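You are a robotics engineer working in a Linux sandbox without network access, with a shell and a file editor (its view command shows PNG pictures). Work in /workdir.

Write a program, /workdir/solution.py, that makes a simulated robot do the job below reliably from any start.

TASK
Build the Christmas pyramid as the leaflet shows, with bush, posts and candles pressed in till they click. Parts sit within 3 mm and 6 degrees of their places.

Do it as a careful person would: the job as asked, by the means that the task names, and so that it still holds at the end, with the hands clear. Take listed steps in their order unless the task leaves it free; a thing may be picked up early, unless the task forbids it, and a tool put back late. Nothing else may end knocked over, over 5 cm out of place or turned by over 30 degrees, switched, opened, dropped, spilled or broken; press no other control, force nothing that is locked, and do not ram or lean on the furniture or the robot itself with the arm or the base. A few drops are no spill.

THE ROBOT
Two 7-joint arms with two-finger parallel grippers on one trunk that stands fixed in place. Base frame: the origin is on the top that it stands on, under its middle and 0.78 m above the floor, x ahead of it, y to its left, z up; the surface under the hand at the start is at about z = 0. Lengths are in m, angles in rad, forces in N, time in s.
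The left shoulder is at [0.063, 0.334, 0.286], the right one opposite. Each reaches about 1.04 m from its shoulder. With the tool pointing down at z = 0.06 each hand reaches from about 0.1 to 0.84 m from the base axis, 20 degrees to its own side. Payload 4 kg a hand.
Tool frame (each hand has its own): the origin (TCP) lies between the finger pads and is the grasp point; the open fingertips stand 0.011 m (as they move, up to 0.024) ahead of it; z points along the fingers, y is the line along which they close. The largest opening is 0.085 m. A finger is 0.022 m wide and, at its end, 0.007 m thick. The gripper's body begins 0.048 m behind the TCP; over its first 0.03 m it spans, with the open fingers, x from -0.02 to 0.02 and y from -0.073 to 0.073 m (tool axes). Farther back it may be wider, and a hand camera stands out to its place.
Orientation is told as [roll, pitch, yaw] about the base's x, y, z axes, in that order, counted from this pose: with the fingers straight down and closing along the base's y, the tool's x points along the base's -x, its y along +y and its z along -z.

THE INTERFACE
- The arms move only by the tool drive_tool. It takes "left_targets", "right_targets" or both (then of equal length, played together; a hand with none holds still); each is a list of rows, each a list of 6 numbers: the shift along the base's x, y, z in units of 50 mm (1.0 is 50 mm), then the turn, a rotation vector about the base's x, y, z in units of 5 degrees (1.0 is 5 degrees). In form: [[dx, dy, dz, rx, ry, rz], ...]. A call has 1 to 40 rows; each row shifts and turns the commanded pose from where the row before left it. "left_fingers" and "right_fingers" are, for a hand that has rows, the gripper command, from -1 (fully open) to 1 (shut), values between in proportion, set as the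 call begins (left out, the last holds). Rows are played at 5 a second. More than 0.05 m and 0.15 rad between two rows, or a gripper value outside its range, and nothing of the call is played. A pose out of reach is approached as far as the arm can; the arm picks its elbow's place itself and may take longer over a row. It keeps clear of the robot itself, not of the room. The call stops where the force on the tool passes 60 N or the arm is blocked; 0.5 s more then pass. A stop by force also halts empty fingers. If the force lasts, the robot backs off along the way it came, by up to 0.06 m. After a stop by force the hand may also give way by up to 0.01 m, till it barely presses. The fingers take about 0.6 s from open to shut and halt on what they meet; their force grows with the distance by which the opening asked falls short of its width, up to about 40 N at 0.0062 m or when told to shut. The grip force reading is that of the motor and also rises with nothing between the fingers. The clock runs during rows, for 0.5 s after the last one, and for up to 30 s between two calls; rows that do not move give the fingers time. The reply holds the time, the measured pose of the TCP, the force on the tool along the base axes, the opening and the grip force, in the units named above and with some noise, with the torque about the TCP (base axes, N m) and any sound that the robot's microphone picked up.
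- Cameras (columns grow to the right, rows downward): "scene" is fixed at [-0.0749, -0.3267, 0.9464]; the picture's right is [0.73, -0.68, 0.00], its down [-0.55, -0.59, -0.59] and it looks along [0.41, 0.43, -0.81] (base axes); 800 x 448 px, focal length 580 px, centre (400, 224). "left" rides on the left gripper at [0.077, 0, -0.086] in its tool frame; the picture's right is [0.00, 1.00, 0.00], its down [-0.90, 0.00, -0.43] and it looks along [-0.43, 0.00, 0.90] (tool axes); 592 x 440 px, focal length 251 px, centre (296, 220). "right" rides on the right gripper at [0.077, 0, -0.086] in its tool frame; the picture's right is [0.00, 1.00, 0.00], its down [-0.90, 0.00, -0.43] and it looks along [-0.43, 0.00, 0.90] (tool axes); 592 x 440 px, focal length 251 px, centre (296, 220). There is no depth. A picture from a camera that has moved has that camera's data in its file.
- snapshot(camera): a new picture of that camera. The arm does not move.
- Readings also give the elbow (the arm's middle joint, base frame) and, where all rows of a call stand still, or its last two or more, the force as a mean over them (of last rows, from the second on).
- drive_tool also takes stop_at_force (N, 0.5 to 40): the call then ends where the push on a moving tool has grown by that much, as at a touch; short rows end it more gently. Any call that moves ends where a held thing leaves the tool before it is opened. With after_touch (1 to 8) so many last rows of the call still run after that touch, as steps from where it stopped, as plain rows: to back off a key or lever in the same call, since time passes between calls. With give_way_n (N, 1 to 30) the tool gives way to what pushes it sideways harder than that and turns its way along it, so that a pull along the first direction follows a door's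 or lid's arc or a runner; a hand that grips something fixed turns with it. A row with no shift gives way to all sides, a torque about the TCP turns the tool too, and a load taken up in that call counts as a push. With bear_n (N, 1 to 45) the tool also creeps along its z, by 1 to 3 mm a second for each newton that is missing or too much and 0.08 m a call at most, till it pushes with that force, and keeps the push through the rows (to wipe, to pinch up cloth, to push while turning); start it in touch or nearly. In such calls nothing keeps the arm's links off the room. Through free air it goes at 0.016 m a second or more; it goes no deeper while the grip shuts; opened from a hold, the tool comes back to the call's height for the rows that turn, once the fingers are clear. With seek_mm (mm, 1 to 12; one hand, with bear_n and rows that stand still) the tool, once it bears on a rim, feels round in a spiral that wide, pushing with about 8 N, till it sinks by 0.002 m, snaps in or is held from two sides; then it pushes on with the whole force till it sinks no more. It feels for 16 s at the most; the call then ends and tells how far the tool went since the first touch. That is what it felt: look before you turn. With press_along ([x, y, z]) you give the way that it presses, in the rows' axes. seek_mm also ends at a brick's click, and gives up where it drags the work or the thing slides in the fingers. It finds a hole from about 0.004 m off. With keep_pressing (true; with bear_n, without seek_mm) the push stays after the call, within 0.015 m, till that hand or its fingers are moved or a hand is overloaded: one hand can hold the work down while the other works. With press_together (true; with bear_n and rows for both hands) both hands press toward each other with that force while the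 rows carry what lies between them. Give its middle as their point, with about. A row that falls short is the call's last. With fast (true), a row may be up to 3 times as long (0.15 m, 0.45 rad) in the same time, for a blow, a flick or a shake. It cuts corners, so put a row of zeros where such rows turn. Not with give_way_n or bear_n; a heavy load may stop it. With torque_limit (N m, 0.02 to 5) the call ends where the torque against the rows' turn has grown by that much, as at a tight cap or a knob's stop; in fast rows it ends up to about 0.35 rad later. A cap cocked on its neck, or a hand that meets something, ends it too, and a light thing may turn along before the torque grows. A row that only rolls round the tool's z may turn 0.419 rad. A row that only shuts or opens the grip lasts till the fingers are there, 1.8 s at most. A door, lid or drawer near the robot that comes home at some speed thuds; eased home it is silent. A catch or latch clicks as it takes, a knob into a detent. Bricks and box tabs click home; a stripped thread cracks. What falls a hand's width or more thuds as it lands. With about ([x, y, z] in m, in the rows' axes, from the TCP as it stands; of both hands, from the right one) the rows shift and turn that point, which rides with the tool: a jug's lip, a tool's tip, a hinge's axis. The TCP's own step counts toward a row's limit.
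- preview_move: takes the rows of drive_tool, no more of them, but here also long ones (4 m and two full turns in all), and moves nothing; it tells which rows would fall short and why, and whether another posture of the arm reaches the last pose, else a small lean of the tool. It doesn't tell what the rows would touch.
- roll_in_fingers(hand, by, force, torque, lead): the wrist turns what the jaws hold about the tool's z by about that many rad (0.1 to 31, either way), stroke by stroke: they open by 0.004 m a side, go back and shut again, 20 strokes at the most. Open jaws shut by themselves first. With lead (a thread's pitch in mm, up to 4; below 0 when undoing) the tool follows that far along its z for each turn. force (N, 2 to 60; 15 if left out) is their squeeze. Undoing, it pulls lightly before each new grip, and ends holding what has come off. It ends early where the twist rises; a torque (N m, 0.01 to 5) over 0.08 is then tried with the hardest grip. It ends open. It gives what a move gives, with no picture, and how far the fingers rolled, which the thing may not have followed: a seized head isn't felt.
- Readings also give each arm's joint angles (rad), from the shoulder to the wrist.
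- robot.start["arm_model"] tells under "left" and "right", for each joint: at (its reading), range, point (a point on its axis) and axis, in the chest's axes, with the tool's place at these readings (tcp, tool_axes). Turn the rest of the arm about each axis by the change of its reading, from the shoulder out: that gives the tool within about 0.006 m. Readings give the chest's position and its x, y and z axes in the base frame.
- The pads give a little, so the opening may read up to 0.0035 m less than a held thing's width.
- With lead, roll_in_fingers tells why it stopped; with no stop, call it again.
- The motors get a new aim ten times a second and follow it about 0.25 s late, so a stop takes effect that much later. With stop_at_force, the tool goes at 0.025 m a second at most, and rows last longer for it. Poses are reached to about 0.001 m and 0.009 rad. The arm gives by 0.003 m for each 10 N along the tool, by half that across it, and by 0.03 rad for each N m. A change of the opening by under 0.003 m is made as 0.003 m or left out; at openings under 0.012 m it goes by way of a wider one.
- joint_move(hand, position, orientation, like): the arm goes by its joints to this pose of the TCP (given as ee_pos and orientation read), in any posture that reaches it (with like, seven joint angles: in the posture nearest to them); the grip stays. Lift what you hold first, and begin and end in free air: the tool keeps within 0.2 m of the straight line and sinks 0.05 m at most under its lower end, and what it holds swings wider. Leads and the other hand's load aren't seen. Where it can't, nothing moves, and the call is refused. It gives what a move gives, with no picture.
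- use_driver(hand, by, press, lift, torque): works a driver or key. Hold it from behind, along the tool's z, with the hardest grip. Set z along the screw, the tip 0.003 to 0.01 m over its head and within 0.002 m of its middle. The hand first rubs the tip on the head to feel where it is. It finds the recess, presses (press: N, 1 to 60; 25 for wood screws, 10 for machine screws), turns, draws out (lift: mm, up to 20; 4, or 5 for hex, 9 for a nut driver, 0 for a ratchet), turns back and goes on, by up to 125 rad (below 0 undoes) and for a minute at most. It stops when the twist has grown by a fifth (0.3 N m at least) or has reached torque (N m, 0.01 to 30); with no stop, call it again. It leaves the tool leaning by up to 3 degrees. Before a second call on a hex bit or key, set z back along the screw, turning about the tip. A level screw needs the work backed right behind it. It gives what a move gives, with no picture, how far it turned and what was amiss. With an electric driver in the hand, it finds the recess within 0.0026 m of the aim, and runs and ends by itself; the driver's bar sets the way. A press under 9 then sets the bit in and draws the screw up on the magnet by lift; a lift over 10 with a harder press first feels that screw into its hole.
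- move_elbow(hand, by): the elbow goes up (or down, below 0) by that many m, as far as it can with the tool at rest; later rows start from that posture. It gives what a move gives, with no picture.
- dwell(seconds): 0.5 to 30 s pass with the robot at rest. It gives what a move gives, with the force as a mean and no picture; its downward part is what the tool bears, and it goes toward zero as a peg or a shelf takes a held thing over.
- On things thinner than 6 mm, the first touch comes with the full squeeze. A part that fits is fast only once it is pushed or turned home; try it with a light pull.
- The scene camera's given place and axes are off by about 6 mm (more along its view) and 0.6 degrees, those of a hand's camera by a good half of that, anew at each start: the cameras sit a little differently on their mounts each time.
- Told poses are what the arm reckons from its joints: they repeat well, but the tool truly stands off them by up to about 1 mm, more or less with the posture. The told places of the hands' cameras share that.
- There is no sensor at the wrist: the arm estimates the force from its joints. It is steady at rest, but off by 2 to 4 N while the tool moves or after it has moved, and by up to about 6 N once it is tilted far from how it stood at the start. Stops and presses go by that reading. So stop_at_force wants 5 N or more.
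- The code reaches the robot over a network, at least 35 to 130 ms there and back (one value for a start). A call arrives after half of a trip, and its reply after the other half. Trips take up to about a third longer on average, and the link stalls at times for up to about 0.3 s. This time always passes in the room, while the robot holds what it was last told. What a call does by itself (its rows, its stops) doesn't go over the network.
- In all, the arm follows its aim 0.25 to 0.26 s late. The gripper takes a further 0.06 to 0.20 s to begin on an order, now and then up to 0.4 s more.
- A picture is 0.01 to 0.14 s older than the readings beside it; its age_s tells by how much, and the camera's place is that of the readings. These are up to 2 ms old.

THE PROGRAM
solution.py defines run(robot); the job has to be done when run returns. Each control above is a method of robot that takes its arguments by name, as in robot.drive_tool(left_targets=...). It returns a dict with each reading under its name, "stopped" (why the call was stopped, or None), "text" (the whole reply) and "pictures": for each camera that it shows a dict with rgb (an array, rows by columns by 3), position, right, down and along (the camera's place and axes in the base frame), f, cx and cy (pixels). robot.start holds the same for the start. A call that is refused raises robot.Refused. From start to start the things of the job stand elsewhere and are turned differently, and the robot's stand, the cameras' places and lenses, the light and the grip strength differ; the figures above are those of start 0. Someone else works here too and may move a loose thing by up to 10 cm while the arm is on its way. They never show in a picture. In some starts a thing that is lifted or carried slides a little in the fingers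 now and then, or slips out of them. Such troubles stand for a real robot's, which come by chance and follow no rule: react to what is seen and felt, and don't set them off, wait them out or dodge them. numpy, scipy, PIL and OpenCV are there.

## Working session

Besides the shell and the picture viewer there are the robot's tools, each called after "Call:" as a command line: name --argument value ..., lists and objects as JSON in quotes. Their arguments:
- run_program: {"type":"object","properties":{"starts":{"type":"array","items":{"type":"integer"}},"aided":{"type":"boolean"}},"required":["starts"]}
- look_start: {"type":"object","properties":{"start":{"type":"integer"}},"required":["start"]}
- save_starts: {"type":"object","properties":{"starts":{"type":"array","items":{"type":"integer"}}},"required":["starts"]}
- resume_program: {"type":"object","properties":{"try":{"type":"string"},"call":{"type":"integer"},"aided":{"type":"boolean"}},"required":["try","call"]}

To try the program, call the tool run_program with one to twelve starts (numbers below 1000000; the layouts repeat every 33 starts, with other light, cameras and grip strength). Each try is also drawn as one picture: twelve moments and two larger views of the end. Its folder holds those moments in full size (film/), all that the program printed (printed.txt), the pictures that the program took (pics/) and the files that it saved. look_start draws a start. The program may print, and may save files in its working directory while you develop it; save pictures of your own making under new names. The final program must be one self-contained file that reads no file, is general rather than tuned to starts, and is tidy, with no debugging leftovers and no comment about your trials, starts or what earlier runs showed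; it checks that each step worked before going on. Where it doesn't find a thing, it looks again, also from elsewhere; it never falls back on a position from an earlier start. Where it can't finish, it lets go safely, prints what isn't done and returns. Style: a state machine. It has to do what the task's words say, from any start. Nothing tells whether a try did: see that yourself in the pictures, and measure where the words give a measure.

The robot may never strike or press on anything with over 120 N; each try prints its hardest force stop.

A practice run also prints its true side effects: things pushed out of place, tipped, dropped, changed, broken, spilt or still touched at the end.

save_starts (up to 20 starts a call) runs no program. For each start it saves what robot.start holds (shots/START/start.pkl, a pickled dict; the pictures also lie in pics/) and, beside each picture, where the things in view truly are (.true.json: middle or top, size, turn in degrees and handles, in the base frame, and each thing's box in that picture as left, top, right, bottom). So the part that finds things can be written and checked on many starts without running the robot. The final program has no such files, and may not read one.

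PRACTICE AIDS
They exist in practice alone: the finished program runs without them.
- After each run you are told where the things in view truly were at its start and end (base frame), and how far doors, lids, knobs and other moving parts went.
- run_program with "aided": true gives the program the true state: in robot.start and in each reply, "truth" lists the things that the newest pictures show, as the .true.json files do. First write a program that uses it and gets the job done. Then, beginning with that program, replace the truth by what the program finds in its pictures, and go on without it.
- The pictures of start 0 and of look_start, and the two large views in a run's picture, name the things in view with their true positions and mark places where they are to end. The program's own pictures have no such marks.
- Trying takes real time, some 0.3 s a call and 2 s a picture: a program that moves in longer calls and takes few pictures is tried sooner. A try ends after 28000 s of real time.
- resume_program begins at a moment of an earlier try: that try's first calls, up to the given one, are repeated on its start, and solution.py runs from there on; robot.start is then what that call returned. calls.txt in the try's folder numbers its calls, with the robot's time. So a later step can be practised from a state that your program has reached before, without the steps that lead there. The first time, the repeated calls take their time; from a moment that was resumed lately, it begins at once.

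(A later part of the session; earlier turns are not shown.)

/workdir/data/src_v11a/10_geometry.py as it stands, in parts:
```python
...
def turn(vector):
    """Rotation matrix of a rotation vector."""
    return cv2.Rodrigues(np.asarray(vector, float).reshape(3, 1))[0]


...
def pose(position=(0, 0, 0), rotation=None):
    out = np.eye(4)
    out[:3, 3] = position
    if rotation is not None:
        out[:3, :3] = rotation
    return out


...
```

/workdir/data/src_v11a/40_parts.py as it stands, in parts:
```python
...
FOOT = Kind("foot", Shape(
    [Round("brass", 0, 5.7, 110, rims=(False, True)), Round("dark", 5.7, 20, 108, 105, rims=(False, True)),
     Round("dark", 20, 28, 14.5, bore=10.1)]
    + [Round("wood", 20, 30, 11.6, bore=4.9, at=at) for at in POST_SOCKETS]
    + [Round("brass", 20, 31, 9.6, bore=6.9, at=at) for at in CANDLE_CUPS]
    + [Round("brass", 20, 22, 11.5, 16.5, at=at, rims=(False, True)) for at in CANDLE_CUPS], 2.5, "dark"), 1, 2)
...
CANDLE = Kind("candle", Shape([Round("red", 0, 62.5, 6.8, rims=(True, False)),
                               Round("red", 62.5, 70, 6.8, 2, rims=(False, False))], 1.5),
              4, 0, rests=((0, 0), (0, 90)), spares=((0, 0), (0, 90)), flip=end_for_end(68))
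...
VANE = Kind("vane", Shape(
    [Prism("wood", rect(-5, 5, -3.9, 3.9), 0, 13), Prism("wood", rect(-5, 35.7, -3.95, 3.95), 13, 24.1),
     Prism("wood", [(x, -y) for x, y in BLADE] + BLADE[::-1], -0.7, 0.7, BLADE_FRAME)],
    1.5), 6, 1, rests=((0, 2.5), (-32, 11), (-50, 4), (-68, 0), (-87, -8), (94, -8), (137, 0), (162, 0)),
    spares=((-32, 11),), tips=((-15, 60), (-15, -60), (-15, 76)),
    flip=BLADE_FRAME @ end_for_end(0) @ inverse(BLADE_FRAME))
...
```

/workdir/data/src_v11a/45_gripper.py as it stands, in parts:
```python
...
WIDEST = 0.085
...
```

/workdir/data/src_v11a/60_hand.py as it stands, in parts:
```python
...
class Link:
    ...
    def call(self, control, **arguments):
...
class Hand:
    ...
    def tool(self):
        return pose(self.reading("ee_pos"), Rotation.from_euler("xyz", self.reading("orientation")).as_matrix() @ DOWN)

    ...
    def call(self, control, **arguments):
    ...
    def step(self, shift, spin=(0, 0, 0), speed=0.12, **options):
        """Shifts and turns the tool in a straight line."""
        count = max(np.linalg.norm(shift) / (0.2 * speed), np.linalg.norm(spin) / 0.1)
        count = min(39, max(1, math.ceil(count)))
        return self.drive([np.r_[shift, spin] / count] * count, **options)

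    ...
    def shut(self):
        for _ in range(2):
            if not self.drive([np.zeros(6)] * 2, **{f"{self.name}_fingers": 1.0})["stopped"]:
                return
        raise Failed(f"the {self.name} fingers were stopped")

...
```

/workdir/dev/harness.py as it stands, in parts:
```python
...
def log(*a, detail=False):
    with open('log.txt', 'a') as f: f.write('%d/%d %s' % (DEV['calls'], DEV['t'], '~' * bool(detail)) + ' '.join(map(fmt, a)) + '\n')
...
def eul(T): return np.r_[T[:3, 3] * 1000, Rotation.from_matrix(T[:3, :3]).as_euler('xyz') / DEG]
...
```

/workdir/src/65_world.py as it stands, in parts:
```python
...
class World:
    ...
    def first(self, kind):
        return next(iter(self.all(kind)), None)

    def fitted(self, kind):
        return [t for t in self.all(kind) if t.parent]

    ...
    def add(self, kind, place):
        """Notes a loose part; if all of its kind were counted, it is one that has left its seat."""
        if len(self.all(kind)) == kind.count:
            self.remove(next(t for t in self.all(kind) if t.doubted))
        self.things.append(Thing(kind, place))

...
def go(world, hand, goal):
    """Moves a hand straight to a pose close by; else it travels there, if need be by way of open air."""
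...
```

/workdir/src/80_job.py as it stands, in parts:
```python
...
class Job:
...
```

```bash
cd /workdir && sed -n 300,322p src/80_job.py && cat > dev/leaflet.py <<'EOF'

# practice only: let vanes fall in front of the leaflet
import random
DROP = dict(done=set(), rng=random.Random(), press=False)
def let_fall(hand):
    part = hand.load
    log('DROP', part.kind.name, eul(hand.held))
    hand.link.call('drive_tool', **{hand.name + '_targets': [[0] * 6] * 3, hand.name + '_fingers': 1 - 2 * (hand.opening + 0.012) / WIDEST})
    hand.shut()
_grasp = Job.on_grasp
def on_grasp(self):
    state = _grasp(self); n = len(self.world.fitted(VANE)); rng = DROP['rng']
    if self.part.kind is VANE and n in (0, 2, 4, 5) and n not in DROP['done']:
        DROP['done'].add(n)
        fy = self.world.first(FOOT).place[1, 3]
        for _ in range(8):
            spot = np.array([rng.uniform(0.49, 0.55), fy + rng.choice((-1, 1)) * rng.uniform(0.09, 0.2), rng.uniform(0.27, 0.33)])
            goal = pose(spot, turn(Z * rng.uniform(-1, 1)) @ self.hand.tool[:3, :3])
            try: go(self.world, self.hand, goal)
            except NoWay: continue
            let_fall(self.hand); self.hand.step(0.02 * Z)
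            break
    return state
Job.on_grasp = on_grasp
_release = Job.on_release
def on_release(self):
    state = _release(self)
    if self.part.kind is CANDLE and len(self.world.fitted(CANDLE)) == 2 and not DROP['press']:
        DROP['press'] = True; self.part.fast = False; log('forcing a top press')
    return state
Job.on_release = on_release
EOF
./build.sh dev 99 dev/leaflet.py && sed -n 1,186p src/60_hand.py
```

```text
    def on_choose(self):
        world, undone = self.world, self.undone()
        world.fence()
        if self.quitting or not undone:
            return State.FINISH if self.quitting or self.inspected else State.INSPECT
        if self.link.thudded or self.tries >= MOST_TRIES:
            self.spot = world.first(FOOT).middle
            return State.SEARCH
        kind = undone[0]
        self.part = next((t for t in world.fitted(kind) if STEPS[kind].clicks and not t.fast), None)
        if self.part:
            return State.PRESS
        loose = world.loose(kind)
        if not loose:
            return State.SURVEY if self.searches <= MOST_SEARCHES else State.FINISH
        in_the_way = [t for t in loose if np.linalg.norm(level(t.middle - world.first(FOOT).middle)) < 0.11]
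        near_clutter = any(distances(carry(t.place, kind.shape.sparse), world.zones[1:]).min() < 0.04 for t in loose)
        ways = self.planner.next_move, self.planner.shove
        for way, leeway in itertools.product(ways, LEEWAYS if near_clutter else LEEWAYS[:2]):
            world.fence(leeway)
            self.plan = way(in_the_way[:1] or loose, self.hand)
            if self.plan:
3033 solution.py


# ---------------------------------------------------------------- the arms

GIVE = 0.44 * MM    # by which an arm yields to each newton


class Failed(Exception):
    """Something did not go as planned; the state machine takes it from there."""


class NoWay(Failed):
    """A hand cannot get to a pose."""


class Refusal(NoWay):
    """The robot has refused a call."""


class Link:
    """The robot, with its newest readings."""

    def __init__(self, robot):
        self.robot, self.readings = robot, dict(robot.start)
        self.clicked = self.thudded = False

    def call(self, control, **arguments):
        try:
            reply = getattr(self.robot, control)(**arguments)
        except self.robot.Refused as refusal:
            raise Refusal(f"{control} was refused: {refusal}") from refusal
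        self.readings.update(reply)
        heard = str(reply.get("heard"))
        self.thudded |= "thud" in heard
        for sound in re.findall(r"snap|click|pop", heard):
            self.clicked = sound != "pop"
        return reply


class Hand:
    """One arm with its gripper, its camera and the part that it holds."""

    def __init__(self, link, name):
        self.link, self.name, self.side = link, name, 1 if name == "left" else -1
        self.arm = Kinematics(link.readings["arm_model"][name], np.array(link.readings["chest position"]))
        self.mount = Mount()
        self.other = self.load = None
        self.grip = self.girth = None   # the load's pose in the tool's frame, and its width between the pads
        self.parking = pose((0.30, 0.63 * self.side, 0.33), tool_turn(math.pi + 0.5 * self.side))
        self.parked_links = self.links(self.arm.best(self.parking)[0])

    def reading(self, key):
        return np.array(self.link.readings[f"{self.name}_{key}"], float)

    @property
    def tool(self):
        return pose(self.reading("ee_pos"), Rotation.from_euler("xyz", self.reading("orientation")).as_matrix() @ DOWN)

    @property
    def joints(self):
        return self.reading("joint angles")

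    @property
    def opening(self):
        return float(self.reading("grip_width"))

    @property
    def shape(self):
        return hand_shape(half_mm(self.opening))

    @property
    def held(self):
        """The pose of the part in the fingers."""
        return self.tool @ self.grip

    @property
    def has_lost_load(self):
        return self.load is not None and self.opening < 2 * MM

    def links(self, joints):
        """The arm and the hand as ample capsules: two ends and a radius each."""
        elbow, wrist, tool = self.arm.forward(joints)
        return [(self.arm.shoulder, elbow, 0.08), (elbow, wrist, 0.08), (wrist, carry(tool, -0.06 * Z), 0.1)]

    def call(self, control, **arguments):
        reply = self.link.call(control, **arguments)
        if self.load:
            self.load.place = self.held
            if reply.get("stopped"):
                self.link.call("dwell", seconds=1.0)
            if self.has_lost_load:
                raise Failed(f"the {self.load.kind.name} slipped out")
            if self.opening < self.girth - 3 * MM:
                self.grip, self.girth = self.sagged_grip(), self.opening
                self.load.place = self.held
                raise Failed(f"the {self.load.kind.name} has slid in the fingers")
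        return reply

    def sagged_grip(self):
        """The grip once the load has slid down to where it is as thin as the opening."""
        down, tip = unit(-self.tool[2, :3] * (1, 0, 1)), fingertip(self.opening)
        for way in np.arange(0, 0.08, 2 * MM):
            x, y, z = (carry(self.grip, self.load.kind.shape.skin) + way * down).T
            pinched = y[(abs(x) < 11 * MM) & (tip - 38 * MM < z) & (z < tip)]
            if len(pinched) and np.ptp(pinched) < self.opening + 2 * MM:
                return shifted(self.grip, way * down)
        return self.grip

    def drive(self, moves, **options):
        """Plays moves of a shift and a turn each, one in a row, and lets the arm settle."""
        rows = np.array([*moves, np.zeros(6)]) / np.repeat([0.05, 5 * DEG], 3)
        return self.call("drive_tool", **{f"{self.name}_targets": rows.tolist()}, **options)

    def step(self, shift, spin=(0, 0, 0), speed=0.12, **options):
        """Shifts and turns the tool in a straight line."""
        count = max(np.linalg.norm(shift) / (0.2 * speed), np.linalg.norm(spin) / 0.1)
        count = min(39, max(1, math.ceil(count)))
        return self.drive([np.r_[shift, spin] / count] * count, **options)

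    def move(self, goal, speed=0.12, **options):
        for _ in range(2):
            stopped = self.step(*np.split(difference(self.tool, goal), 2), speed, **options)["stopped"]
            if stopped or gap(self.tool, goal)[0] < 1.5 * MM:
                break
        self.expect(goal)

    def follow(self, tools):
        """Passes through tool poses that lie close together."""
        self.drive([difference(a, b) for a, b in itertools.pairwise([self.tool, *tools])], stop_at_force=12)
        self.expect(tools[-1])

    def sink(self, direction, way, force=4.0):
        """Feels forward in short strides until a force builds up or a click sounds, and leaves no push behind."""
        start, idle, clicked = self.tool[:3, 3], self.reading("wrist_force"), self.link.clicked
        asked = lag = 0.0
        while asked < way - 0.1 * MM and lag < force * GIVE and self.link.clicked == clicked:
            stride = min(4.5 * MM, way - asked)
            if self.step(stride * direction, speed=0.025)["stopped"]:
                raise Failed(f"the {self.name} hand was stopped")
            asked += stride
            lag = asked - (self.tool[:3, 3] - start) @ direction
            log('    sink', asked * 1000, 'lag', lag * 1000, self.reading('wrist_force') - idle, detail=True)  #dev
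            if (idle - self.reading("wrist_force")) @ direction > force + 4:
                break
        if lag > 1.2 * MM:
            self.step(-(lag - 0.3 * MM) * direction, speed=0.05)

    def move_joints(self, goal, joints, splits=3):
        """Goes straight from joint angles to joint angles; a swing that is too wide for one call is halved."""
        path = np.array([self.arm.forward(posture)[2][:3, 3] for posture in np.linspace(self.joints, joints, 9)])
        ends = path[[0, -1]]
        try:
            if segment_distance(path, *ends).max() > 0.17 or path[:, 2].min() < ends[:, 2].min() - 0.04:
                raise Refusal("the swing is too wide")
            self.call("joint_move", hand=self.name, position=goal[:3, 3].tolist(), like=joints.tolist(),
                      orientation=roll_pitch_yaw(goal[:3, :3] @ DOWN))
        except Refusal:
            if not splits:
                raise
            middle = (self.joints + joints) / 2
            self.move_joints(self.arm.forward(middle)[2], middle, splits - 1)
            self.move_joints(goal, joints, splits - 1)
        self.expect(goal)

    def expect(self, goal):
        distance, angle = gap(self.tool, goal)
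        if distance > 4 * MM or angle > 2.5 * DEG:
            raise NoWay(f"the {self.name} hand ended {distance / MM:.0f} mm and {angle / DEG:.0f} degrees short")

    def shut(self):
        for _ in range(2):
            if not self.drive([np.zeros(6)] * 2, **{f"{self.name}_fingers": 1.0})["stopped"]:
                return
        raise Failed(f"the {self.name} fingers were stopped")

    def open(self, opening):
        for _ in range(2):
            self.drive([np.zeros(6)] * 2, **{f"{self.name}_fingers": float(np.clip(1 - 2 * opening / WIDEST, -1, 1))})
            if abs(self.opening - opening) < 3.5 * MM:
                return
        raise Failed(f"the {self.name} fingers are blocked")

    def look(self):
        picture = self.call("snapshot", camera=self.name)["pictures"][self.name]
        loads = [hand.load.body for hand in (self, self.other) if hand.load]
        return View(picture, self.mount, self.opening, [*loads, (self.other.shape, self.other.tool)])
```

Call:
run_program --starts '[324,325,326,327,328,329,330]'

```text
start 324: the program ran to its end; ended at 2745 s after 1239 calls; force stops 0; side effects: none; picture: runs/040_start324/film.png
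truly, at the start (base frame, m): pyramid foot middle [0.36, -0.08, 0.025], turned -90.0 degrees; steel spindle middle [0.47, -0.33, 0.097], turned -90.0 degrees; white turntable middle [0.23, -0.416, 0.023], turned -124.0 degrees; turned spruce middle [0.396, 0.073, 0.038], turned -72.0 degrees; turned spruce middle [0.402, -0.284, 0.038], turned -90.0 degrees; turned spruce middle [0.439, -0.372, 0.038], turned -50.0 degrees; cross beam middle [0.142, -0.024, 0.013], turned 115.0 degrees; red hub middle [0.455, 0.07, 0.027], turned -90.0 degrees; wooden vane middle [0.229, 0.357, 0.011], turned 139.0 degrees; wooden vane middle [0.253, 0.216, 0.022], turned -90.0 degrees; wooden vane middle [0.253, 0.15, 0.022], turned -90.0 degrees; wooden vane middle [0.359, 0.369, 0.012], turned 68.0 degrees; wooden vane middle [0.413, 0.216, 0.022], turned -90.0 degrees; wooden vane middle [0.413, 0.15, 0.022], turned -90.0 degrees; brass bush middle [0.348, 0.102, 0.021], turned -118.0 degrees; turned post middle [0.47, -0.21, 0.083], turned -90.0 degrees
truly, at the end (base frame, m): pyramid foot middle [0.361, -0.079, 0.025], turned -90.0 degrees; white turntable middle [0.361, -0.079, 0.071], turned -90.0 degrees; turned spruce middle [0.379, -0.11, 0.092], turned -115.0 degrees; turned spruce middle [0.379, -0.048, 0.092], turned -120.0 degrees; turned spruce middle [0.325, -0.079, 0.092], turned 25.0 degrees; cross beam middle [0.361, -0.079, 0.167], turned 90.0 degrees; red hub middle [0.361, -0.079, 0.202], turned -91.0 degrees; wooden vane middle [0.396, -0.021, 0.2], turned -31.0 degrees; wooden vane middle [0.328, -0.02, 0.201], turned 29.0 degrees; wooden vane middle [0.293, -0.078, 0.202], turned 89.0 degrees; wooden vane middle [0.326, -0.137, 0.202], turned 149.0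 degrees; wooden vane middle [0.395, -0.138, 0.201], turned -151.0 degrees; wooden vane middle [0.429, -0.08, 0.2], turned -91.0 degrees; turned post middle [0.361, -0.011, 0.103], turned -63.0 degrees; turned post middle [0.361, -0.147, 0.103], turned -120.0 degrees; pyramid candle middle [0.43, -0.025, 0.065], turned -63.0 degrees
not done: candle (no click heard)
cpu 2243 real 7354

start 325: the program ran to its end; ended at 2573 s after 1113 calls; force stops 0; side effects: none; picture: runs/040_start325/film.png
truly, at the start (base frame, m): pyramid foot middle [0.36, -0.08, 0.025], turned -90.0 degrees; steel spindle middle [0.47, -0.33, 0.097], turned -90.0 degrees; white turntable middle [0.411, -0.418, 0.023], turned -95.0 degrees; turned spruce middle [0.402, -0.232, 0.038], turned -90.0 degrees; turned spruce middle [0.402, -0.284, 0.038], turned -90.0 degrees; turned spruce middle [0.208, -0.366, 0.038], turned 10.0 degrees; cross beam middle [0.088, -0.093, 0.006], turned -88.0 degrees; red hub middle [0.455, 0.07, 0.027], turned -90.0 degrees; wooden vane middle [0.156, 0.309, 0.01], turned 159.0 degrees; wooden vane middle [0.253, 0.216, 0.022], turned -90.0 degrees; wooden vane middle [0.253, 0.15, 0.022], turned -90.0 degrees; wooden vane middle [0.289, 0.372, 0.007], turned 102.0 degrees; wooden vane middle [0.413, 0.216, 0.022], turned -90.0 degrees; wooden vane middle [0.413, 0.15, 0.022], turned -90.0 degrees; brass bush middle [0.317, 0.068, 0.021], turned -124.0 degrees; turned post middle [0.47, -0.21, 0.083], turned -90.0 degrees
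truly, at the end (base frame, m): pyramid foot middle [0.361, -0.079, 0.025], turned -90.0 degrees; white turntable middle [0.361, -0.079, 0.071], turned 30.0 degrees; turned spruce middle [0.325, -0.079, 0.092], turned -86.0 degrees; turned spruce middle [0.379, -0.11, 0.092], turned -74.0 degrees; turned spruce middle [0.379, -0.048, 0.092], turned 114.0 degrees; cross beam middle [0.361, -0.079, 0.167], turned -90.0 degrees; red hub middle [0.361, -0.079, 0.202], turned -86.0 degrees; wooden vane middle [0.429, -0.074, 0.2], turned -86.0 degrees; wooden vane middle [0.323, -0.023, 0.201], turned 34.0 degrees; wooden vane middle [0.503, -0.295, 0.016], turned 10.0 degrees; wooden vane middle [0.293, -0.084, 0.202], turned 94.0 degrees; wooden vane middle [0.505, -0.19, 0.02], turned 155.0 degrees; wooden vane middle [0.399, -0.135, 0.201], turned -146.0 degrees; turned post middle [0.361, -0.147, 0.103], turned -75.0 degrees; turned post middle [0.361, -0.011, 0.103], turned 0.0 degrees; pyramid candle middle [0.291, -0.025, 0.065], turned 41.0 degrees
not done: vane, vane, candle (no click heard)
cpu 2153 real 7084

start 326: the program ran to its end; ended at 2862 s after 1181 calls; force stops 0; side effects: none; picture: runs/040_start326/film.png
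truly, at the start (base frame, m): pyramid foot middle [0.36, 0.12, 0.025], turned -90.0 degrees; steel spindle middle [0.47, -0.13, 0.097], turned -90.0 degrees; white turntable middle [0.442, -0.223, 0.023], turned -90.0 degrees; turned spruce middle [0.402, -0.032, 0.038], turned -90.0 degrees; turned spruce middle [0.402, -0.084, 0.038], turned -90.0 degrees; turned spruce middle [0.257, -0.106, 0.038], turned 155.0 degrees; cross beam middle [0.074, 0.139, 0.006], turned -85.0 degrees; red hub middle [0.424, 0.338, 0.027], turned 31.0 degrees; wooden vane middle [0.253, 0.482, 0.022], turned -90.0 degrees; wooden vane middle [0.253, 0.416, 0.022], turned -90.0 degrees; wooden vane middle [0.253, 0.35, 0.022], turned -90.0 degrees; wooden vane middle [0.428, 0.551, 0.007], turned -98.0 degrees; wooden vane middle [0.524, 0.442, 0.012], turned 78.0 degrees; wooden vane middle [0.214, 0.572, 0.007], turned 110.0 degrees; brass bush middle [0.332, 0.329, 0.021], turned -34.0 degrees; turned post middle [0.47, -0.01, 0.083], turned -90.0 degrees
truly, at the end (base frame, m): pyramid foot middle [0.361, 0.121, 0.025], turned -90.0 degrees; steel spindle middle [0.361, 0.121, 0.12], turned -44.0 degrees; white turntable middle [0.361, 0.121, 0.071], turned 29.0 degrees; turned spruce middle [0.326, 0.121, 0.092], turned -96.0 degrees; turned spruce middle [0.379, 0.151, 0.092], turned -176.0 degrees; cross beam middle [0.361, 0.121, 0.167], turned -90.0 degrees; red hub middle [0.361, 0.121, 0.202], turned 28.0 degrees; wooden vane middle [0.397, 0.178, 0.2], turned -32.0 degrees; wooden vane middle [0.325, 0.063, 0.202], turned 148.0 degrees; wooden vane middle [0.393, 0.061, 0.201], turned -152.0 degrees; wooden vane middle [0.506, 0.222, 0.02], turned 155.0 degrees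; wooden vane middle [0.33, 0.181, 0.201], turned 28.0 degrees; wooden vane middle [0.429, 0.118, 0.2], turned -92.0 degrees; turned post middle [0.361, 0.189, 0.103], turned -14.0 degrees; turned post middle [0.36, 0.053, 0.103], turned -134.0 degrees; pyramid candle middle [0.43, 0.066, 0.065], turned -88.0 degrees
not done: vane, candle (no click heard)
cpu 1706 real 6835

start 327: the program ran to its end; ended at 2006 s after 919 calls; force stops 0; side effects: none; picture: runs/040_start327/film.png
truly, at the start (base frame, m): pyramid foot middle [0.36, 0.12, 0.025], turned -90.0 degrees; steel spindle middle [0.47, -0.13, 0.097], turned -90.0 degrees; white turntable middle [0.463, -0.232, 0.023], turned -129.0 degrees; turned spruce middle [0.407, -0.044, 0.038], turned 6.0 degrees; turned spruce middle [0.402, -0.084, 0.038], turned -90.0 degrees; turned spruce middle [0.296, -0.133, 0.038], turned -142.0 degrees; cross beam middle [0.177, 0.095, 0.015], turned -108.0 degrees; red hub middle [0.397, 0.282, 0.027], turned 174.0 degrees; wooden vane middle [0.248, 0.581, 0.007], turned -99.0 degrees; wooden vane middle [0.142, 0.44, 0.011], turned -34.0 degrees; wooden vane middle [0.253, 0.35, 0.022], turned -90.0 degrees; wooden vane middle [0.458, 0.571, 0.007], turned 63.0 degrees; wooden vane middle [0.413, 0.416, 0.022], turned -90.0 degrees; wooden vane middle [0.413, 0.35, 0.022], turned -90.0 degrees; brass bush middle [0.32, 0.301, 0.021], turned -55.0 degrees; turned post middle [0.47, -0.01, 0.083], turned -90.0 degrees
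truly, at the end (base frame, m): pyramid foot middle [0.361, 0.12, 0.025], turned -90.0 degrees; steel spindle middle [0.361, 0.121, 0.12], turned -40.0 degrees; white turntable middle [0.36, 0.12, 0.071], turned -90.0 degrees; turned spruce middle [0.379, 0.151, 0.092], turned -174.0 degrees; turned spruce middle [0.325, 0.121, 0.092], turned -126.0 degrees; cross beam middle [0.36, 0.12, 0.167], turned -90.0 degrees; red hub middle [0.36, 0.121, 0.202], turned -90.0 degrees; wooden vane middle [0.326, 0.062, 0.201], turned 150.0 degrees; wooden vane middle [0.327, 0.18, 0.2], turned 30.0 degrees; wooden vane middle [0.292, 0.121, 0.2], turned 90.0 degrees; wooden vane middle [0.395, 0.18, 0.201], turned -30.0 degrees; wooden vane middle [0.428, 0.12, 0.202], turned -90.0 degrees; wooden vane middle [0.519, 0.303, 0.013], turned -9.0 degrees; turned post middle [0.361, 0.188, 0.103], turned -104.0 degrees; turned post middle [0.361, 0.052, 0.103], turned -74.0 degrees; pyramid candle middle [0.43, 0.066, 0.065], turned -86.0 degrees
not done: vane, candle (no click heard)
cpu 1672 real 6010

start 328: the program ran to its end; ended at 1782 s after 874 calls; force stops 0; side effects: none; picture: runs/040_start328/film.png
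truly, at the start (base frame, m): pyramid foot middle [0.36, -0.08, 0.025], turned -90.0 degrees; steel spindle middle [0.47, -0.33, 0.097], turned -90.0 degrees; white turntable middle [0.488, -0.434, 0.023], turned -81.0 degrees; turned spruce middle [0.391, -0.223, 0.038], turned 64.0 degrees; turned spruce middle [0.39, -0.278, 0.038], turned 21.0 degrees; turned spruce middle [0.233, -0.408, 0.038], turned 31.0 degrees; cross beam middle [0.121, -0.125, 0.006], turned -80.0 degrees; red hub middle [0.455, 0.07, 0.027], turned -90.0 degrees; wooden vane middle [0.253, 0.282, 0.022], turned -90.0 degrees; wooden vane middle [0.253, 0.216, 0.022], turned -90.0 degrees; wooden vane middle [0.253, 0.15, 0.022], turned -90.0 degrees; wooden vane middle [0.203, 0.382, 0.007], turned -78.0 degrees; wooden vane middle [0.413, 0.216, 0.022], turned -90.0 degrees; wooden vane middle [0.413, 0.15, 0.022], turned -90.0 degrees; brass bush middle [0.319, 0.065, 0.021], turned 166.0 degrees; turned post middle [0.47, -0.21, 0.083], turned -90.0 degrees
truly, at the end (base frame, m): pyramid foot middle [0.36, -0.079, 0.025], turned -90.0 degrees; white turntable middle [0.361, -0.079, 0.071], turned 29.0 degrees; turned spruce middle [0.325, -0.079, 0.092], turned -26.0 degrees; turned spruce middle [0.379, -0.11, 0.092], turned -25.0 degrees; turned spruce middle [0.379, -0.048, 0.092], turned 80.0 degrees; cross beam middle [0.361, -0.08, 0.167], turned -90.0 degrees; red hub middle [0.361, -0.079, 0.202], turned -91.0 degrees; wooden vane middle [0.293, -0.078, 0.202], turned 89.0 degrees; wooden vane middle [0.491, -0.123, 0.019], turned -176.0 degrees; wooden vane middle [0.393, -0.139, 0.201], turned -151.0 degrees; wooden vane middle [0.429, -0.081, 0.2], turned -91.0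 degrees; wooden vane middle [0.328, -0.019, 0.202], turned 29.0 degrees; wooden vane middle [0.508, -0.231, 0.011], turned 4.0 degrees; turned post middle [0.36, -0.011, 0.103], turned -33.0 degrees; turned post middle [0.36, -0.147, 0.103], turned -4.0 degrees; pyramid candle middle [0.291, -0.025, 0.065], turned 49.0 degrees
not done: vane, vane, candle (no click heard)
cpu 1002 real 4356

start 329: the program ran to its end; ended at 2151 s after 1097 calls; force stops 0; side effects: none; picture: runs/040_start329/film.png
truly, at the start (base frame, m): pyramid foot middle [0.36, -0.08, 0.025], turned -90.0 degrees; steel spindle middle [0.47, -0.33, 0.097], turned -90.0 degrees; white turntable middle [0.256, -0.441, 0.023], turned -5.0 degrees; turned spruce middle [0.402, -0.232, 0.038], turned -90.0 degrees; turned spruce middle [0.375, -0.279, 0.038], turned -37.0 degrees; turned spruce middle [0.552, -0.458, 0.011], turned 126.0 degrees; cross beam middle [0.109, -0.031, 0.006], turned 97.0 degrees; red hub middle [0.455, 0.07, 0.027], turned -90.0 degrees; wooden vane middle [0.416, 0.382, 0.007], turned -124.0 degrees; wooden vane middle [0.253, 0.216, 0.022], turned -90.0 degrees; wooden vane middle [0.253, 0.15, 0.022], turned -90.0 degrees; wooden vane middle [0.413, 0.282, 0.022], turned -90.0 degrees; wooden vane middle [0.413, 0.216, 0.022], turned -90.0 degrees; wooden vane middle [0.413, 0.15, 0.022], turned -90.0 degrees; brass bush middle [0.328, 0.102, 0.021], turned -117.0 degrees; turned post middle [0.47, -0.21, 0.083], turned -90.0 degrees
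truly, at the end (base frame, m): pyramid foot middle [0.361, -0.08, 0.025], turned -90.0 degrees; white turntable middle [0.36, -0.08, 0.071], turned 27.0 degrees; turned spruce middle [0.324, -0.078, 0.092], turned -72.0 degrees; turned spruce middle [0.376, -0.112, 0.092], turned -88.0 degrees; cross beam middle [0.36, -0.079, 0.167], turned -90.0 degrees; red hub middle [0.361, -0.08, 0.202], turned -92.0 degrees; wooden vane middle [0.392, -0.14, 0.201], turned -152.0 degrees; wooden vane middle [0.329, -0.02, 0.201], turned 28.0 degrees; wooden vane middle [0.325, -0.137, 0.202], turned 148.0 degrees; wooden vane middle [0.397, -0.022, 0.201], turned -32.0 degrees; wooden vane middle [0.293, -0.077, 0.202], turned 88.0 degrees; wooden vane middle [0.429, -0.083, 0.201], turned -92.0 degrees; turned post middle [0.36, -0.012, 0.103], turned -163.0 degrees; turned post middle [0.361, -0.148, 0.103], turned -41.0 degrees; pyramid candle middle [0.43, -0.025, 0.065], turned -85.0 degrees; pyramid candle middle [0.43, -0.134, 0.065], turned -89.0 degrees
solution.py:2374: UserWarning: Gimbal lock detected. Setting third angle to zero since it is not possible to uniquely determine all angles.
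  state = getattr(self, "on_" + (state if self.strain < 1.1 else State.FINISH).name.lower())()
not done: candle (no click heard)
cpu 1372 real 5862

start 330: the program ran to its end; ended at 2231 s after 1043 calls; force stops 0; side effects: none; picture: runs/040_start330/film.png
truly, at the start (base frame, m): pyramid foot middle [0.36, 0.12, 0.025], turned -90.0 degrees; steel spindle middle [0.47, -0.13, 0.097], turned -90.0 degrees; white turntable middle [0.497, -0.24, 0.023], turned -69.0 degrees; turned spruce middle [0.402, -0.032, 0.038], turned -90.0 degrees; turned spruce middle [0.425, -0.076, 0.038], turned 155.0 degrees; turned spruce middle [0.188, -0.123, 0.038], turned 102.0 degrees; cross beam middle [0.126, 0.129, 0.011], turned -68.0 degrees; red hub middle [0.455, 0.27, 0.027], turned -90.0 degrees; wooden vane middle [0.185, 0.574, 0.007], turned -102.0 degrees; wooden vane middle [0.173, 0.445, 0.012], turned -80.0 degrees; wooden vane middle [0.253, 0.35, 0.022], turned -90.0 degrees; wooden vane middle [0.521, 0.521, 0.007], turned -117.0 degrees; wooden vane middle [0.413, 0.416, 0.022], turned -90.0 degrees; wooden vane middle [0.413, 0.35, 0.022], turned -90.0 degrees; brass bush middle [0.306, 0.279, 0.021], turned -42.0 degrees; turned post middle [0.47, -0.01, 0.083], turned -90.0 degrees
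truly, at the end (base frame, m): pyramid foot middle [0.36, 0.121, 0.025], turned -90.0 degrees; white turntable middle [0.36, 0.121, 0.071], turned 149.0 degrees; turned spruce middle [0.378, 0.089, 0.092], turned 44.0 degrees; turned spruce middle [0.324, 0.121, 0.092], turned 177.0 degrees; cross beam middle [0.361, 0.121, 0.167], turned 90.0 degrees; red hub middle [0.36, 0.121, 0.202], turned 150.0 degrees; wooden vane middle [0.326, 0.18, 0.201], turned 30.0 degrees; wooden vane middle [0.326, 0.062, 0.202], turned 150.0 degrees; wooden vane middle [0.394, 0.062, 0.201], turned -150.0 degrees; wooden vane middle [0.394, 0.18, 0.201], turned -30.0 degrees; wooden vane middle [0.292, 0.121, 0.201], turned 90.0 degrees; wooden vane middle [0.428, 0.121, 0.201], turned -90.0 degrees; turned post middle [0.36, 0.189, 0.103], turned -66.0 degrees; turned post middle [0.36, 0.053, 0.103], turned -19.0 degrees; pyramid candle middle [0.43, 0.067, 0.065], turned -37.0 degrees; pyramid candle middle [0.291, 0.175, 0.065], turned -56.0 degrees
solution.py:2374: UserWarning: Gimbal lock detected. Setting third angle to zero since it is not possible to uniquely determine all angles.
  state = getattr(self, "on_" + (state if self.strain < 1.1 else State.FINISH).name.lower())()
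not done: candle (no click heard)
cpu 1231 real 5560
```

```bash
cd /workdir && cat lg.sh ev.sh && for s in 324 325 326 327 328 329 330; do echo "== $s"; grep -E "DROP|SHOVE|shoved|FAILED|EXCEPTION|FLATTEN|top press|forcing|FITTED vane|no way" runs/040_start$s/log.txt | cut -c1-190; done
```

```text
#!/bin/bash
# lg.sh run [from-call] [to-call] [all] : compact log ('all' = with detail lines)
uniq /workdir/runs/$1/log.txt | sed 's/stopped in row [0-9]* ([a-z]* hand): //; s/; the commanded pose.*//; s/ None//g; s/-0\.00/0/g; s/0\.00/0/g; s/-0\.0\([] ]\)/0\1/g; s/, / /g' | awk -F/ -v n=${2:-0} -v m=${3:-99999} '!(($1+0<n || $1+0>m) && $1 ~ /^[0-9]+$/)' | { if [ -n "$4" ]; then cat; else grep -v '^[0-9/]* ~'; fi; } | cut -c1-${W:-170}
#!/bin/bash
# ev.sh run from to : events only
W=${W:-125} ./lg.sh $1 ${2:-52} ${3:-99999} | grep -E 'DROP|FAILED|SKIP|said|found|gone|REPLAN|seat None|FLATTEN|  !|Error|stuck|replann|UNWATCH|SQUARE|REFUSED'"${X:+|$X}" | grep -vE 'holder|found [a-z]* \(\) \(\)|thud|slipped out|found [a-z]* \(0\.[0-3]' | sed 's/grasp.*//; s/joint_move was refused: //' | awk '{k=$0; sub(/^[^ ]* /,"",k); if(k==p){n++} else {if(n)print "   x" n; n=0; print}; p=k}'
== 324
92/173   top press True 0.57
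445/676 forcing a top press
461/700   top press False 1.63
564/844 DROP vane [480.6 -263.8 261.4 0.2 2.6 -47.4]
566/847 FAILED GRASP the vane slipped out
604/953 FITTED vane 3  askew 0.00
633/993 FITTED vane 0  askew 0.00
648/1018 DROP vane [520.2 42.5 243.1 0.2 3.0 14.2]
650/1021 FAILED GRASP the vane slipped out
664/1091 FLATTEN left (336 354 118 4 4 77) [377.4 414.8 2.4 -86.2 -7.7 -130.3] 
711/1221 FITTED vane 5  askew 0.00
740/1272 FITTED vane 2  askew 0.00
748/1295 FAILED APPROACH the vane is not where it was
798/1434 DROP vane [544.0 32.5 264.1 170.4 0.2 96.6]
800/1437 FAILED GRASP the vane slipped out
893/1699 FAILED ALIGN the vane slipped out
930/1840 SHOVE left (476 148 36 -1 50 78) [550.3 149.8 1.1 -29.9 4.8 172.1] [161.3 43.2 0.0]
933/1845 shoved (495 152 38 -1 51 78) [1.40 1.20 -1.30]
960/1947 FAILED GRASP the fingers missed the vane
971/2002 SHOVE left (486 150 36 -1 51 103) [555.1 152.9 1.8 -30.6 4.8 175.5] [161.3 43.2 0.0]
975/2009 shoved (521 156 40 0 52 104) [0.90 1.20 -0.90]
1029/2151 FAILED APPROACH the vane is not where it was
1066/2258 FITTED vane 1  askew 0.00
1073/2288 SHOVE right (489 -254 48 -2 0 -11) [492.7 -270.8 10.6 -32.9 14.6 -73.6] [30.3 -113.0 0.0]
1076/2297 shoved (520 -367 48 -2 0 -11) [0.80 0.30 0.40]
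1099/2375 DROP vane [498.8 72.1 292.2 -1.4 5.2 -71.0]
1101/2378 FAILED GRASP the vane slipped out
1223/2710 FITTED vane 4  askew -0.89
== 325
95/178   top press True 0.83
444/660 forcing a top press
458/682   top press False 1.79
563/845 DROP vane [503.1 -227.1 251.1 -1.4 2.4 27.4]
565/848 FAILED GRASP the vane slipped out
603/946 FITTED vane 3  askew 0.00
631/983 FITTED vane 0  askew 0.00
643/1018 DROP vane [512.3 -264.9 255.0 -0.0 2.8 14.0]
645/1021 FAILED GRASP the vane slipped out
666/1093 REFUSED joint_move was refused: it found no way there; nothing moved
668/1100 FAILED ALIGN the vane slipped out
729/1243 FITTED vane 1  askew 0.00
735/1258 FAILED APPROACH the right hand has no clear way
738/1264 FAILED APPROACH the right hand has no clear way
741/1271 FAILED APPROACH the right hand has no clear way
744/1277 FAILED APPROACH the right hand has no clear way
803/1412 FITTED vane 4  askew 0.00
809/1433 FAILED APPROACH the right hand has no clear way
812/1442 FAILED APPROACH the right hand has no clear way
815/1451 FAILED APPROACH the right hand has no clear way
820/1479 SHOVE right (482 -133 53 0 -15 101) [476.8 -158.6 33.7 153.6 2.5 86.7] [-43.2 -161.3 0.0]
823/1489 shoved (439 -294 53 0 -16 101) [1.40 -2.00 0.20]
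844/1560 SHOVE right (494 -140 50 0 -15 78) [486.9 -165.9 31.9 178.3 -4.2 92.4] [-9.6 -35.7 0.0]
847/1565 shoved (485 -176 49 1 -15 78) [0.20 -0.50 2.40]
883/1687 DROP vane [498.1 -177.0 312.3 168.6 -0.4 107.2]
885/1689 FAILED GRASP the vane slipped out
913/1799 SHOVE right (504 -188 60 -2 28 -124) [523.3 -207.0 32.2 72.8 9.9 -89.8] [-0.0 -167.0 0.0]
916/1810 shoved (504 -356 61 -2 28 -125) [0.00 -1.00 0.20]
932/1874 SHOVE right (500 -195 49 0 -1 -124) [517.9 -215.9 23.8 84.6 4.3 -87.9] [-0.0 -167.0 0.0]
935/1885 shoved (500 -363 49 0 -1 -124) [0.90 -1.00 2.10]
951/1947 SHOVE right (508 -347 36 2 51 -100) [512.8 -248.3 24.7 117.9 2.6 -86.5] [-17.3 64.7 0.0]
954/1953 shoved (499 -311 39 3 50 -99) [0.90 -1.80 2.50]
970/2020 SHOVE right (507 -359 38 0 50 -124) [509.2 -248.6 27.7 119.6 3.4 -83.2] [-17.3 64.7 0.0]
973/2026 shoved (493 -306 39 0 50 -123) [0.4 -1.4 3.9]
984/2057 said no way to take a vane to its place
1000/2151 SHOVE right (513 -343 38 0 16 -101) [508.9 -247.1 27.6 119.3 4.8 -82.2] [-7.0 26.1 0.0]
1003/2156 shoved (507 -318 39 0 16 -101) [1.6 -4.7 3.5]
1019/2221 SHOVE right (507 -356 38 0 50 -123) [509.5 -247.4 26.8 118.5 3.5 -82.6] [-17.3 64.7 0.0]
1022/2227 shoved (494 -304 40 0 50 -123) [-0.2 -0.5 3.6]
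1039/2302 SHOVE right (516 -360 36 -1 -1 78) [510.2 -246.1 25.4 118.6 3.3 -83.2] [-12.2 45.4 0.0]
1042/2308 shoved (504 -315 37 -1 -1 78) [-0.5 -5.1 5.0]
1059/2373 SHOVE right (515 -343 39 0 -15 34) [508.4 -246.1 26.9 119.6 3.9 -82.4] [-7.0 26.1 0.0]
1062/2377 shoved (509 -318 39 0 -15 34) [0.40 -2.40 1.80]
1078/2435 SHOVE right (512 -342 39 0 15 -79) [508.8 -246.2 27.1 118.9 4.2 -82.2] [-7.0 26.1 0.0]
1081/2440 shoved (505 -315 39 0 16 -79) [1.7 -5.0 3.1]
1097/2504 SHOVE right (517 -350 39 0 -15 -34) [510.7 -246.1 25.7 116.9 3.4 -83.5] [-12.2 45.4 0.0]
1100/2510 shoved (506 -305 40 1 -15 -34) [0.8 -3.3 3.6]
== 326
126/247 REFUSED joint_move was refused: it found no way there; nothing moved
449/720 forcing a top press
465/741   top press False 1.87
583/904 DROP vane [522.7 198.1 270.7 -32.1 10.3 42.4]
585/907 FAILED GRASP the vane slipped out
624/996 FITTED vane 2  askew 0.00
655/1044 FITTED vane 5  askew 0.00
668/1068 REFUSED joint_move was refused: it found no way there; nothing moved
670/1082 DROP vane [537.8 -13.4 231.9 0.3 5.9 -172.9]
672/1085 FAILED GRASP the vane slipped out
712/1187 FITTED vane 3  askew 0.00
731/1227 FAILED SET_DOWN the vane slipped out
799/1431 FAILED GRASP the left hand ended 9 mm and 1 degrees short
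805/1446 FAILED APPROACH the vane is not where it was
819/1511 FLATTEN left (233 271 128 0 21 11) [295.9 315.6 12.6 -85.4 -8.1 -150.0] 
856/1632 FITTED vane 0  askew 0.00
865/1672 FAILED APPROACH the left hand has no clear way
865/1672 FAILED APPROACH the left hand has no clear way
866/1694 FAILED APPROACH the left hand has no clear way
866/1694 FAILED APPROACH the left hand has no clear way
867/1717 FAILED APPROACH the left hand has no clear way
867/1717 FAILED APPROACH the left hand has no clear way
868/1738 FAILED APPROACH the left hand has no clear way
868/1738 FAILED APPROACH the left hand has no clear way
869/1758 FAILED APPROACH the left hand has no clear way
869/1758 FAILED APPROACH the left hand has no clear way
870/1778 FAILED APPROACH the left hand has no clear way
870/1778 FAILED APPROACH the left hand has no clear way
871/1803 FAILED APPROACH the left hand has no clear way
871/1803 FAILED APPROACH the left hand has no clear way
876/1837 SHOVE left (495 2 57 0 49 -146) [489.0 25.7 30.7 -110.1 -13.2 -122.1] [-103.9 -103.9 0.0]
879/1843 shoved (473 -21 59 1 49 -146) [-0.90 -1.80 2.10]
894/1902 SHOVE left (496 50 48 0 -16 79) [490.2 31.5 19.5 -107.6 -8.8 -123.2] [-0.0 -167.0 0.0]
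897/1908 shoved (497 -10 50 0 -16 79) [-1.40 -0.50 -0.20]
911/1970 SHOVE left (494 -19 55 2 49 -144) [490.9 16.8 22.9 -113.5 -12.2 -127.5] [-127.3 -73.5 0.0]
914/1980 shoved (367 -91 54 1 49 -144) [-2.00 0.00 0.30]
937/2051 DROP vane [515.2 -7.5 248.4 -72.5 -0.4 163.8]
939/2053 FAILED GRASP the vane slipped out
962/2131 SHOVE left (470 18 46 1 -15 123) [506.8 -20.7 9.1 -11.6 7.5 154.5] [-30.3 -113.0 0.0]
965/2136 shoved (462 -11 51 0 -15 123) [-1.00 1.00 0.60]
987/2210 SHOVE right (471 15 46 1 -15 123) [507.3 -22.2 9.0 -9.6 7.0 157.6] [-43.2 -161.3 0.0]
990/2221 shoved (428 -146 46 2 -15 122) [0.00 0.10 -0.30]
1006/2285 SHOVE right (492 -34 49 -1 -16 79) [505.4 -37.9 12.0 -84.5 -8.3 153.5] [-127.0 0.0 0.0]
1009/2294 shoved (364 -34 48 -1 -16 79) [1.10 -1.40 0.70]
1060/2400 FLATTEN right (399 -178 123 0 0 -146) [472.6 -200.3 12.8 -86.7 -8.4 156.6] 
1081/2479 REFUSED joint_move was refused: it found no way there; nothing moved
1102/2505 FITTED vane 4  askew 0.00
1102/2505 said no way to take a vane to its place
1115/2550 said no way to take a vane to its place
1125/2607 said no way to take a vane to its place
1135/2663 said no way to take a vane to its place
1145/2719 said no way to take a vane to its place
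== 327
436/699 forcing a top press
451/719   top press False 1.77
558/870 DROP vane [512.8 296.0 262.1 -0.4 3.3 12.7]
560/873 FAILED GRASP the vane slipped out
597/961 FITTED vane 2  askew 0.00
624/1001 FITTED vane 5  askew 0.00
639/1030 DROP vane [526.7 202.1 255.8 -0.3 3.3 36.2]
641/1033 FAILED GRASP the vane slipped out
681/1131 FITTED vane 1  askew 0.00
708/1176 FITTED vane 4  askew 0.00
714/1202 FAILED APPROACH the vane is not where it was
726/1260 FAILED APPROACH the vane is not where it was
743/1324 DROP vane [528.5 270.5 272.7 150.3 5.2 146.3]
745/1327 FAILED GRASP the vane slipped out
800/1494 FLATTEN left (235 -134 124 1 -1 79) [167.3 -170.0 12.7 -86.4 -8.4 22.5] 
837/1593 FITTED vane 0  askew 0.00
845/1615 FLATTEN left (523 326 130 -1 19 101) [510.3 253.0 13.3 -85.3 -8.6 74.9] 
857/1649 said no way to take a vane to its place
865/1703 said no way to take a vane to its place
873/1757 said no way to take a vane to its place
881/1811 said no way to take a vane to its place
889/1865 said no way to take a vane to its place
== 328
445/681 forcing a top press
459/702   top press False 0.75
570/865 DROP vane [503.0 -215.2 264.6 -0.8 3.1 14.1]
572/868 FAILED GRASP the vane slipped out
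609/965 FITTED vane 0  askew 0.00
639/1017 FITTED vane 3  askew 0.00
651/1053 DROP vane [476.4 -286.5 251.5 -1.3 2.6 24.3]
653/1056 FAILED GRASP the vane slipped out
700/1192 FAILED GRASP the fingers missed the vane
727/1233 FITTED vane 1  askew 0.00
756/1293 FITTED vane 4  askew 0.00
756/1293 said no way to take a vane to its place
772/1381 SHOVE right (501 -306 43 -1 -31 79) [509.6 -283.3 10.1 -58.7 0.2 84.3] [-19.9 74.4 0.0]
775/1387 shoved (492 -273 46 -1 -31 79) [-2.5 0.4 3.5]
795/1449 FLATTEN right (507 -206 125 1 1 -124) [510.1 -281.8 12.6 -84.3 -7.5 86.1] 
808/1482 said no way to take a vane to its place
851/1638 said no way to take a vane to its place
861/1689 said no way to take a vane to its place
873/1748 said no way to take a vane to its place
== 329
510/783 forcing a top press
524/804   top press False 1.48
633/971 DROP vane [529.5 -220.9 235.0 -1.2 3.2 32.5]
635/974 FAILED GRASP the vane slipped out
674/1069 FITTED vane 3  askew 0.00
701/1108 FITTED vane 0  askew 0.00
716/1137 DROP vane [477.0 -199.4 253.0 -1.1 3.6 48.4]
718/1140 FAILED GRASP the vane slipped out
755/1226 FITTED vane 5  askew 0.00
786/1271 FITTED vane 2  askew 0.00
808/1365 SHOVE right (472 -231 48 0 30 -56) [477.2 -207.3 42.0 -164.9 -0.3 93.4] [0.0 77.0 0.0]
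811/1371 shoved (473 -194 50 0 30 -57) [0.30 -1.10 0.70]
831/1448 SHOVE right (473 -194 52 1 -16 123) [479.4 -176.6 33.6 -167.8 -6.0 92.3] [0.0 47.0 0.0]
834/1454 shoved (473 -147 52 2 -16 123) [0.30 -1.80 0.90]
836/1455 EXCEPTION Traceback (most recent call last):
836/1455 FAILED FIND index 108 out-of-bounds in maximum.reduceat [0, 101)
841/1478 SHOVE right (499 -79 40 -3 2 123) [511.4 -196.8 10.6 -62.7 -0.2 82.5] [-0.0 -167.0 0.0]
844/1488 shoved (499 -246 40 -3 2 122) [-0.10 -1.20 -0.10]
866/1560 DROP vane [553.0 -256.6 251.6 -57.1 -3.8 129.7]
868/1563 FAILED GRASP the vane slipped out
913/1680 REFUSED joint_move was refused: it found no way there; nothing moved
962/1786 FITTED vane 4  askew 0.00
975/1813 DROP vane [537.2 -226.7 277.7 -86.6 -7.0 155.8]
977/1816 FAILED GRASP the vane slipped out
1024/1961 REFUSED joint_move was refused: it found no way there; nothing moved
1079/2106 FITTED vane 1  askew -2.49
== 330
127/254 REFUSED joint_move was refused: it found no way there; nothing moved
217/399 REFUSED joint_move was refused: it found no way there; nothing moved
433/719 forcing a top press
447/742   top press False 1.34
560/912 DROP vane [480.3 250.2 242.2 -31.4 10.7 -0.5]
562/915 FAILED GRASP the vane slipped out
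598/1007 FITTED vane 4  askew 0.00
631/1070 FITTED vane 1  askew 0.00
645/1097 DROP vane [531.6 284.7 253.4 -13.5 8.8 -88.4]
647/1100 FAILED GRASP the vane slipped out
686/1204 FITTED vane 3  askew 0.00
717/1254 FITTED vane 0  askew 0.00
728/1274 FAILED GRASP the fingers missed the vane
741/1302 DROP vane [516.8 263.6 241.3 1.2 2.4 -34.6]
743/1305 FAILED GRASP the vane slipped out
758/1370 SHOVE left (481 215 59 -1 -30 -79) [509.8 238.4 15.2 96.2 -20.4 -123.9] [-136.0 78.5 0.0]
761/1381 shoved (345 293 59 0 -30 -79) [-1.10 0.00 1.50]
786/1461 REFUSED joint_move was refused: it found no way there; nothing moved
789/1473 FAILED SET_DOWN the vane slipped out
812/1559 REFUSED joint_move was refused: it found no way there; nothing moved
859/1687 FITTED vane 2  askew 0.00
865/1718 FAILED APPROACH the vane is not where it was
883/1788 SHOVE left (490 285 39 0 50 123) [502.8 251.8 26.4 128.2 -0.4 -87.7] [-9.6 -35.7 0.0]
886/1794 shoved (481 249 39 -1 50 123) [-0.10 1.40 1.10]
908/1874 SHOVE left (496 177 42 -1 -30 -78) [500.0 226.1 26.7 128.4 -0.5 -85.9] [-43.2 161.3 0.0]
911/1882 shoved (472 263 43 -1 -30 -79) [0.20 0.20 1.90]
937/1962 DROP vane [536.5 -1.8 266.6 141.3 3.9 -25.8]
939/1965 FAILED GRASP the vane slipped out
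1023/2185 FITTED vane 5  askew 0.00
```

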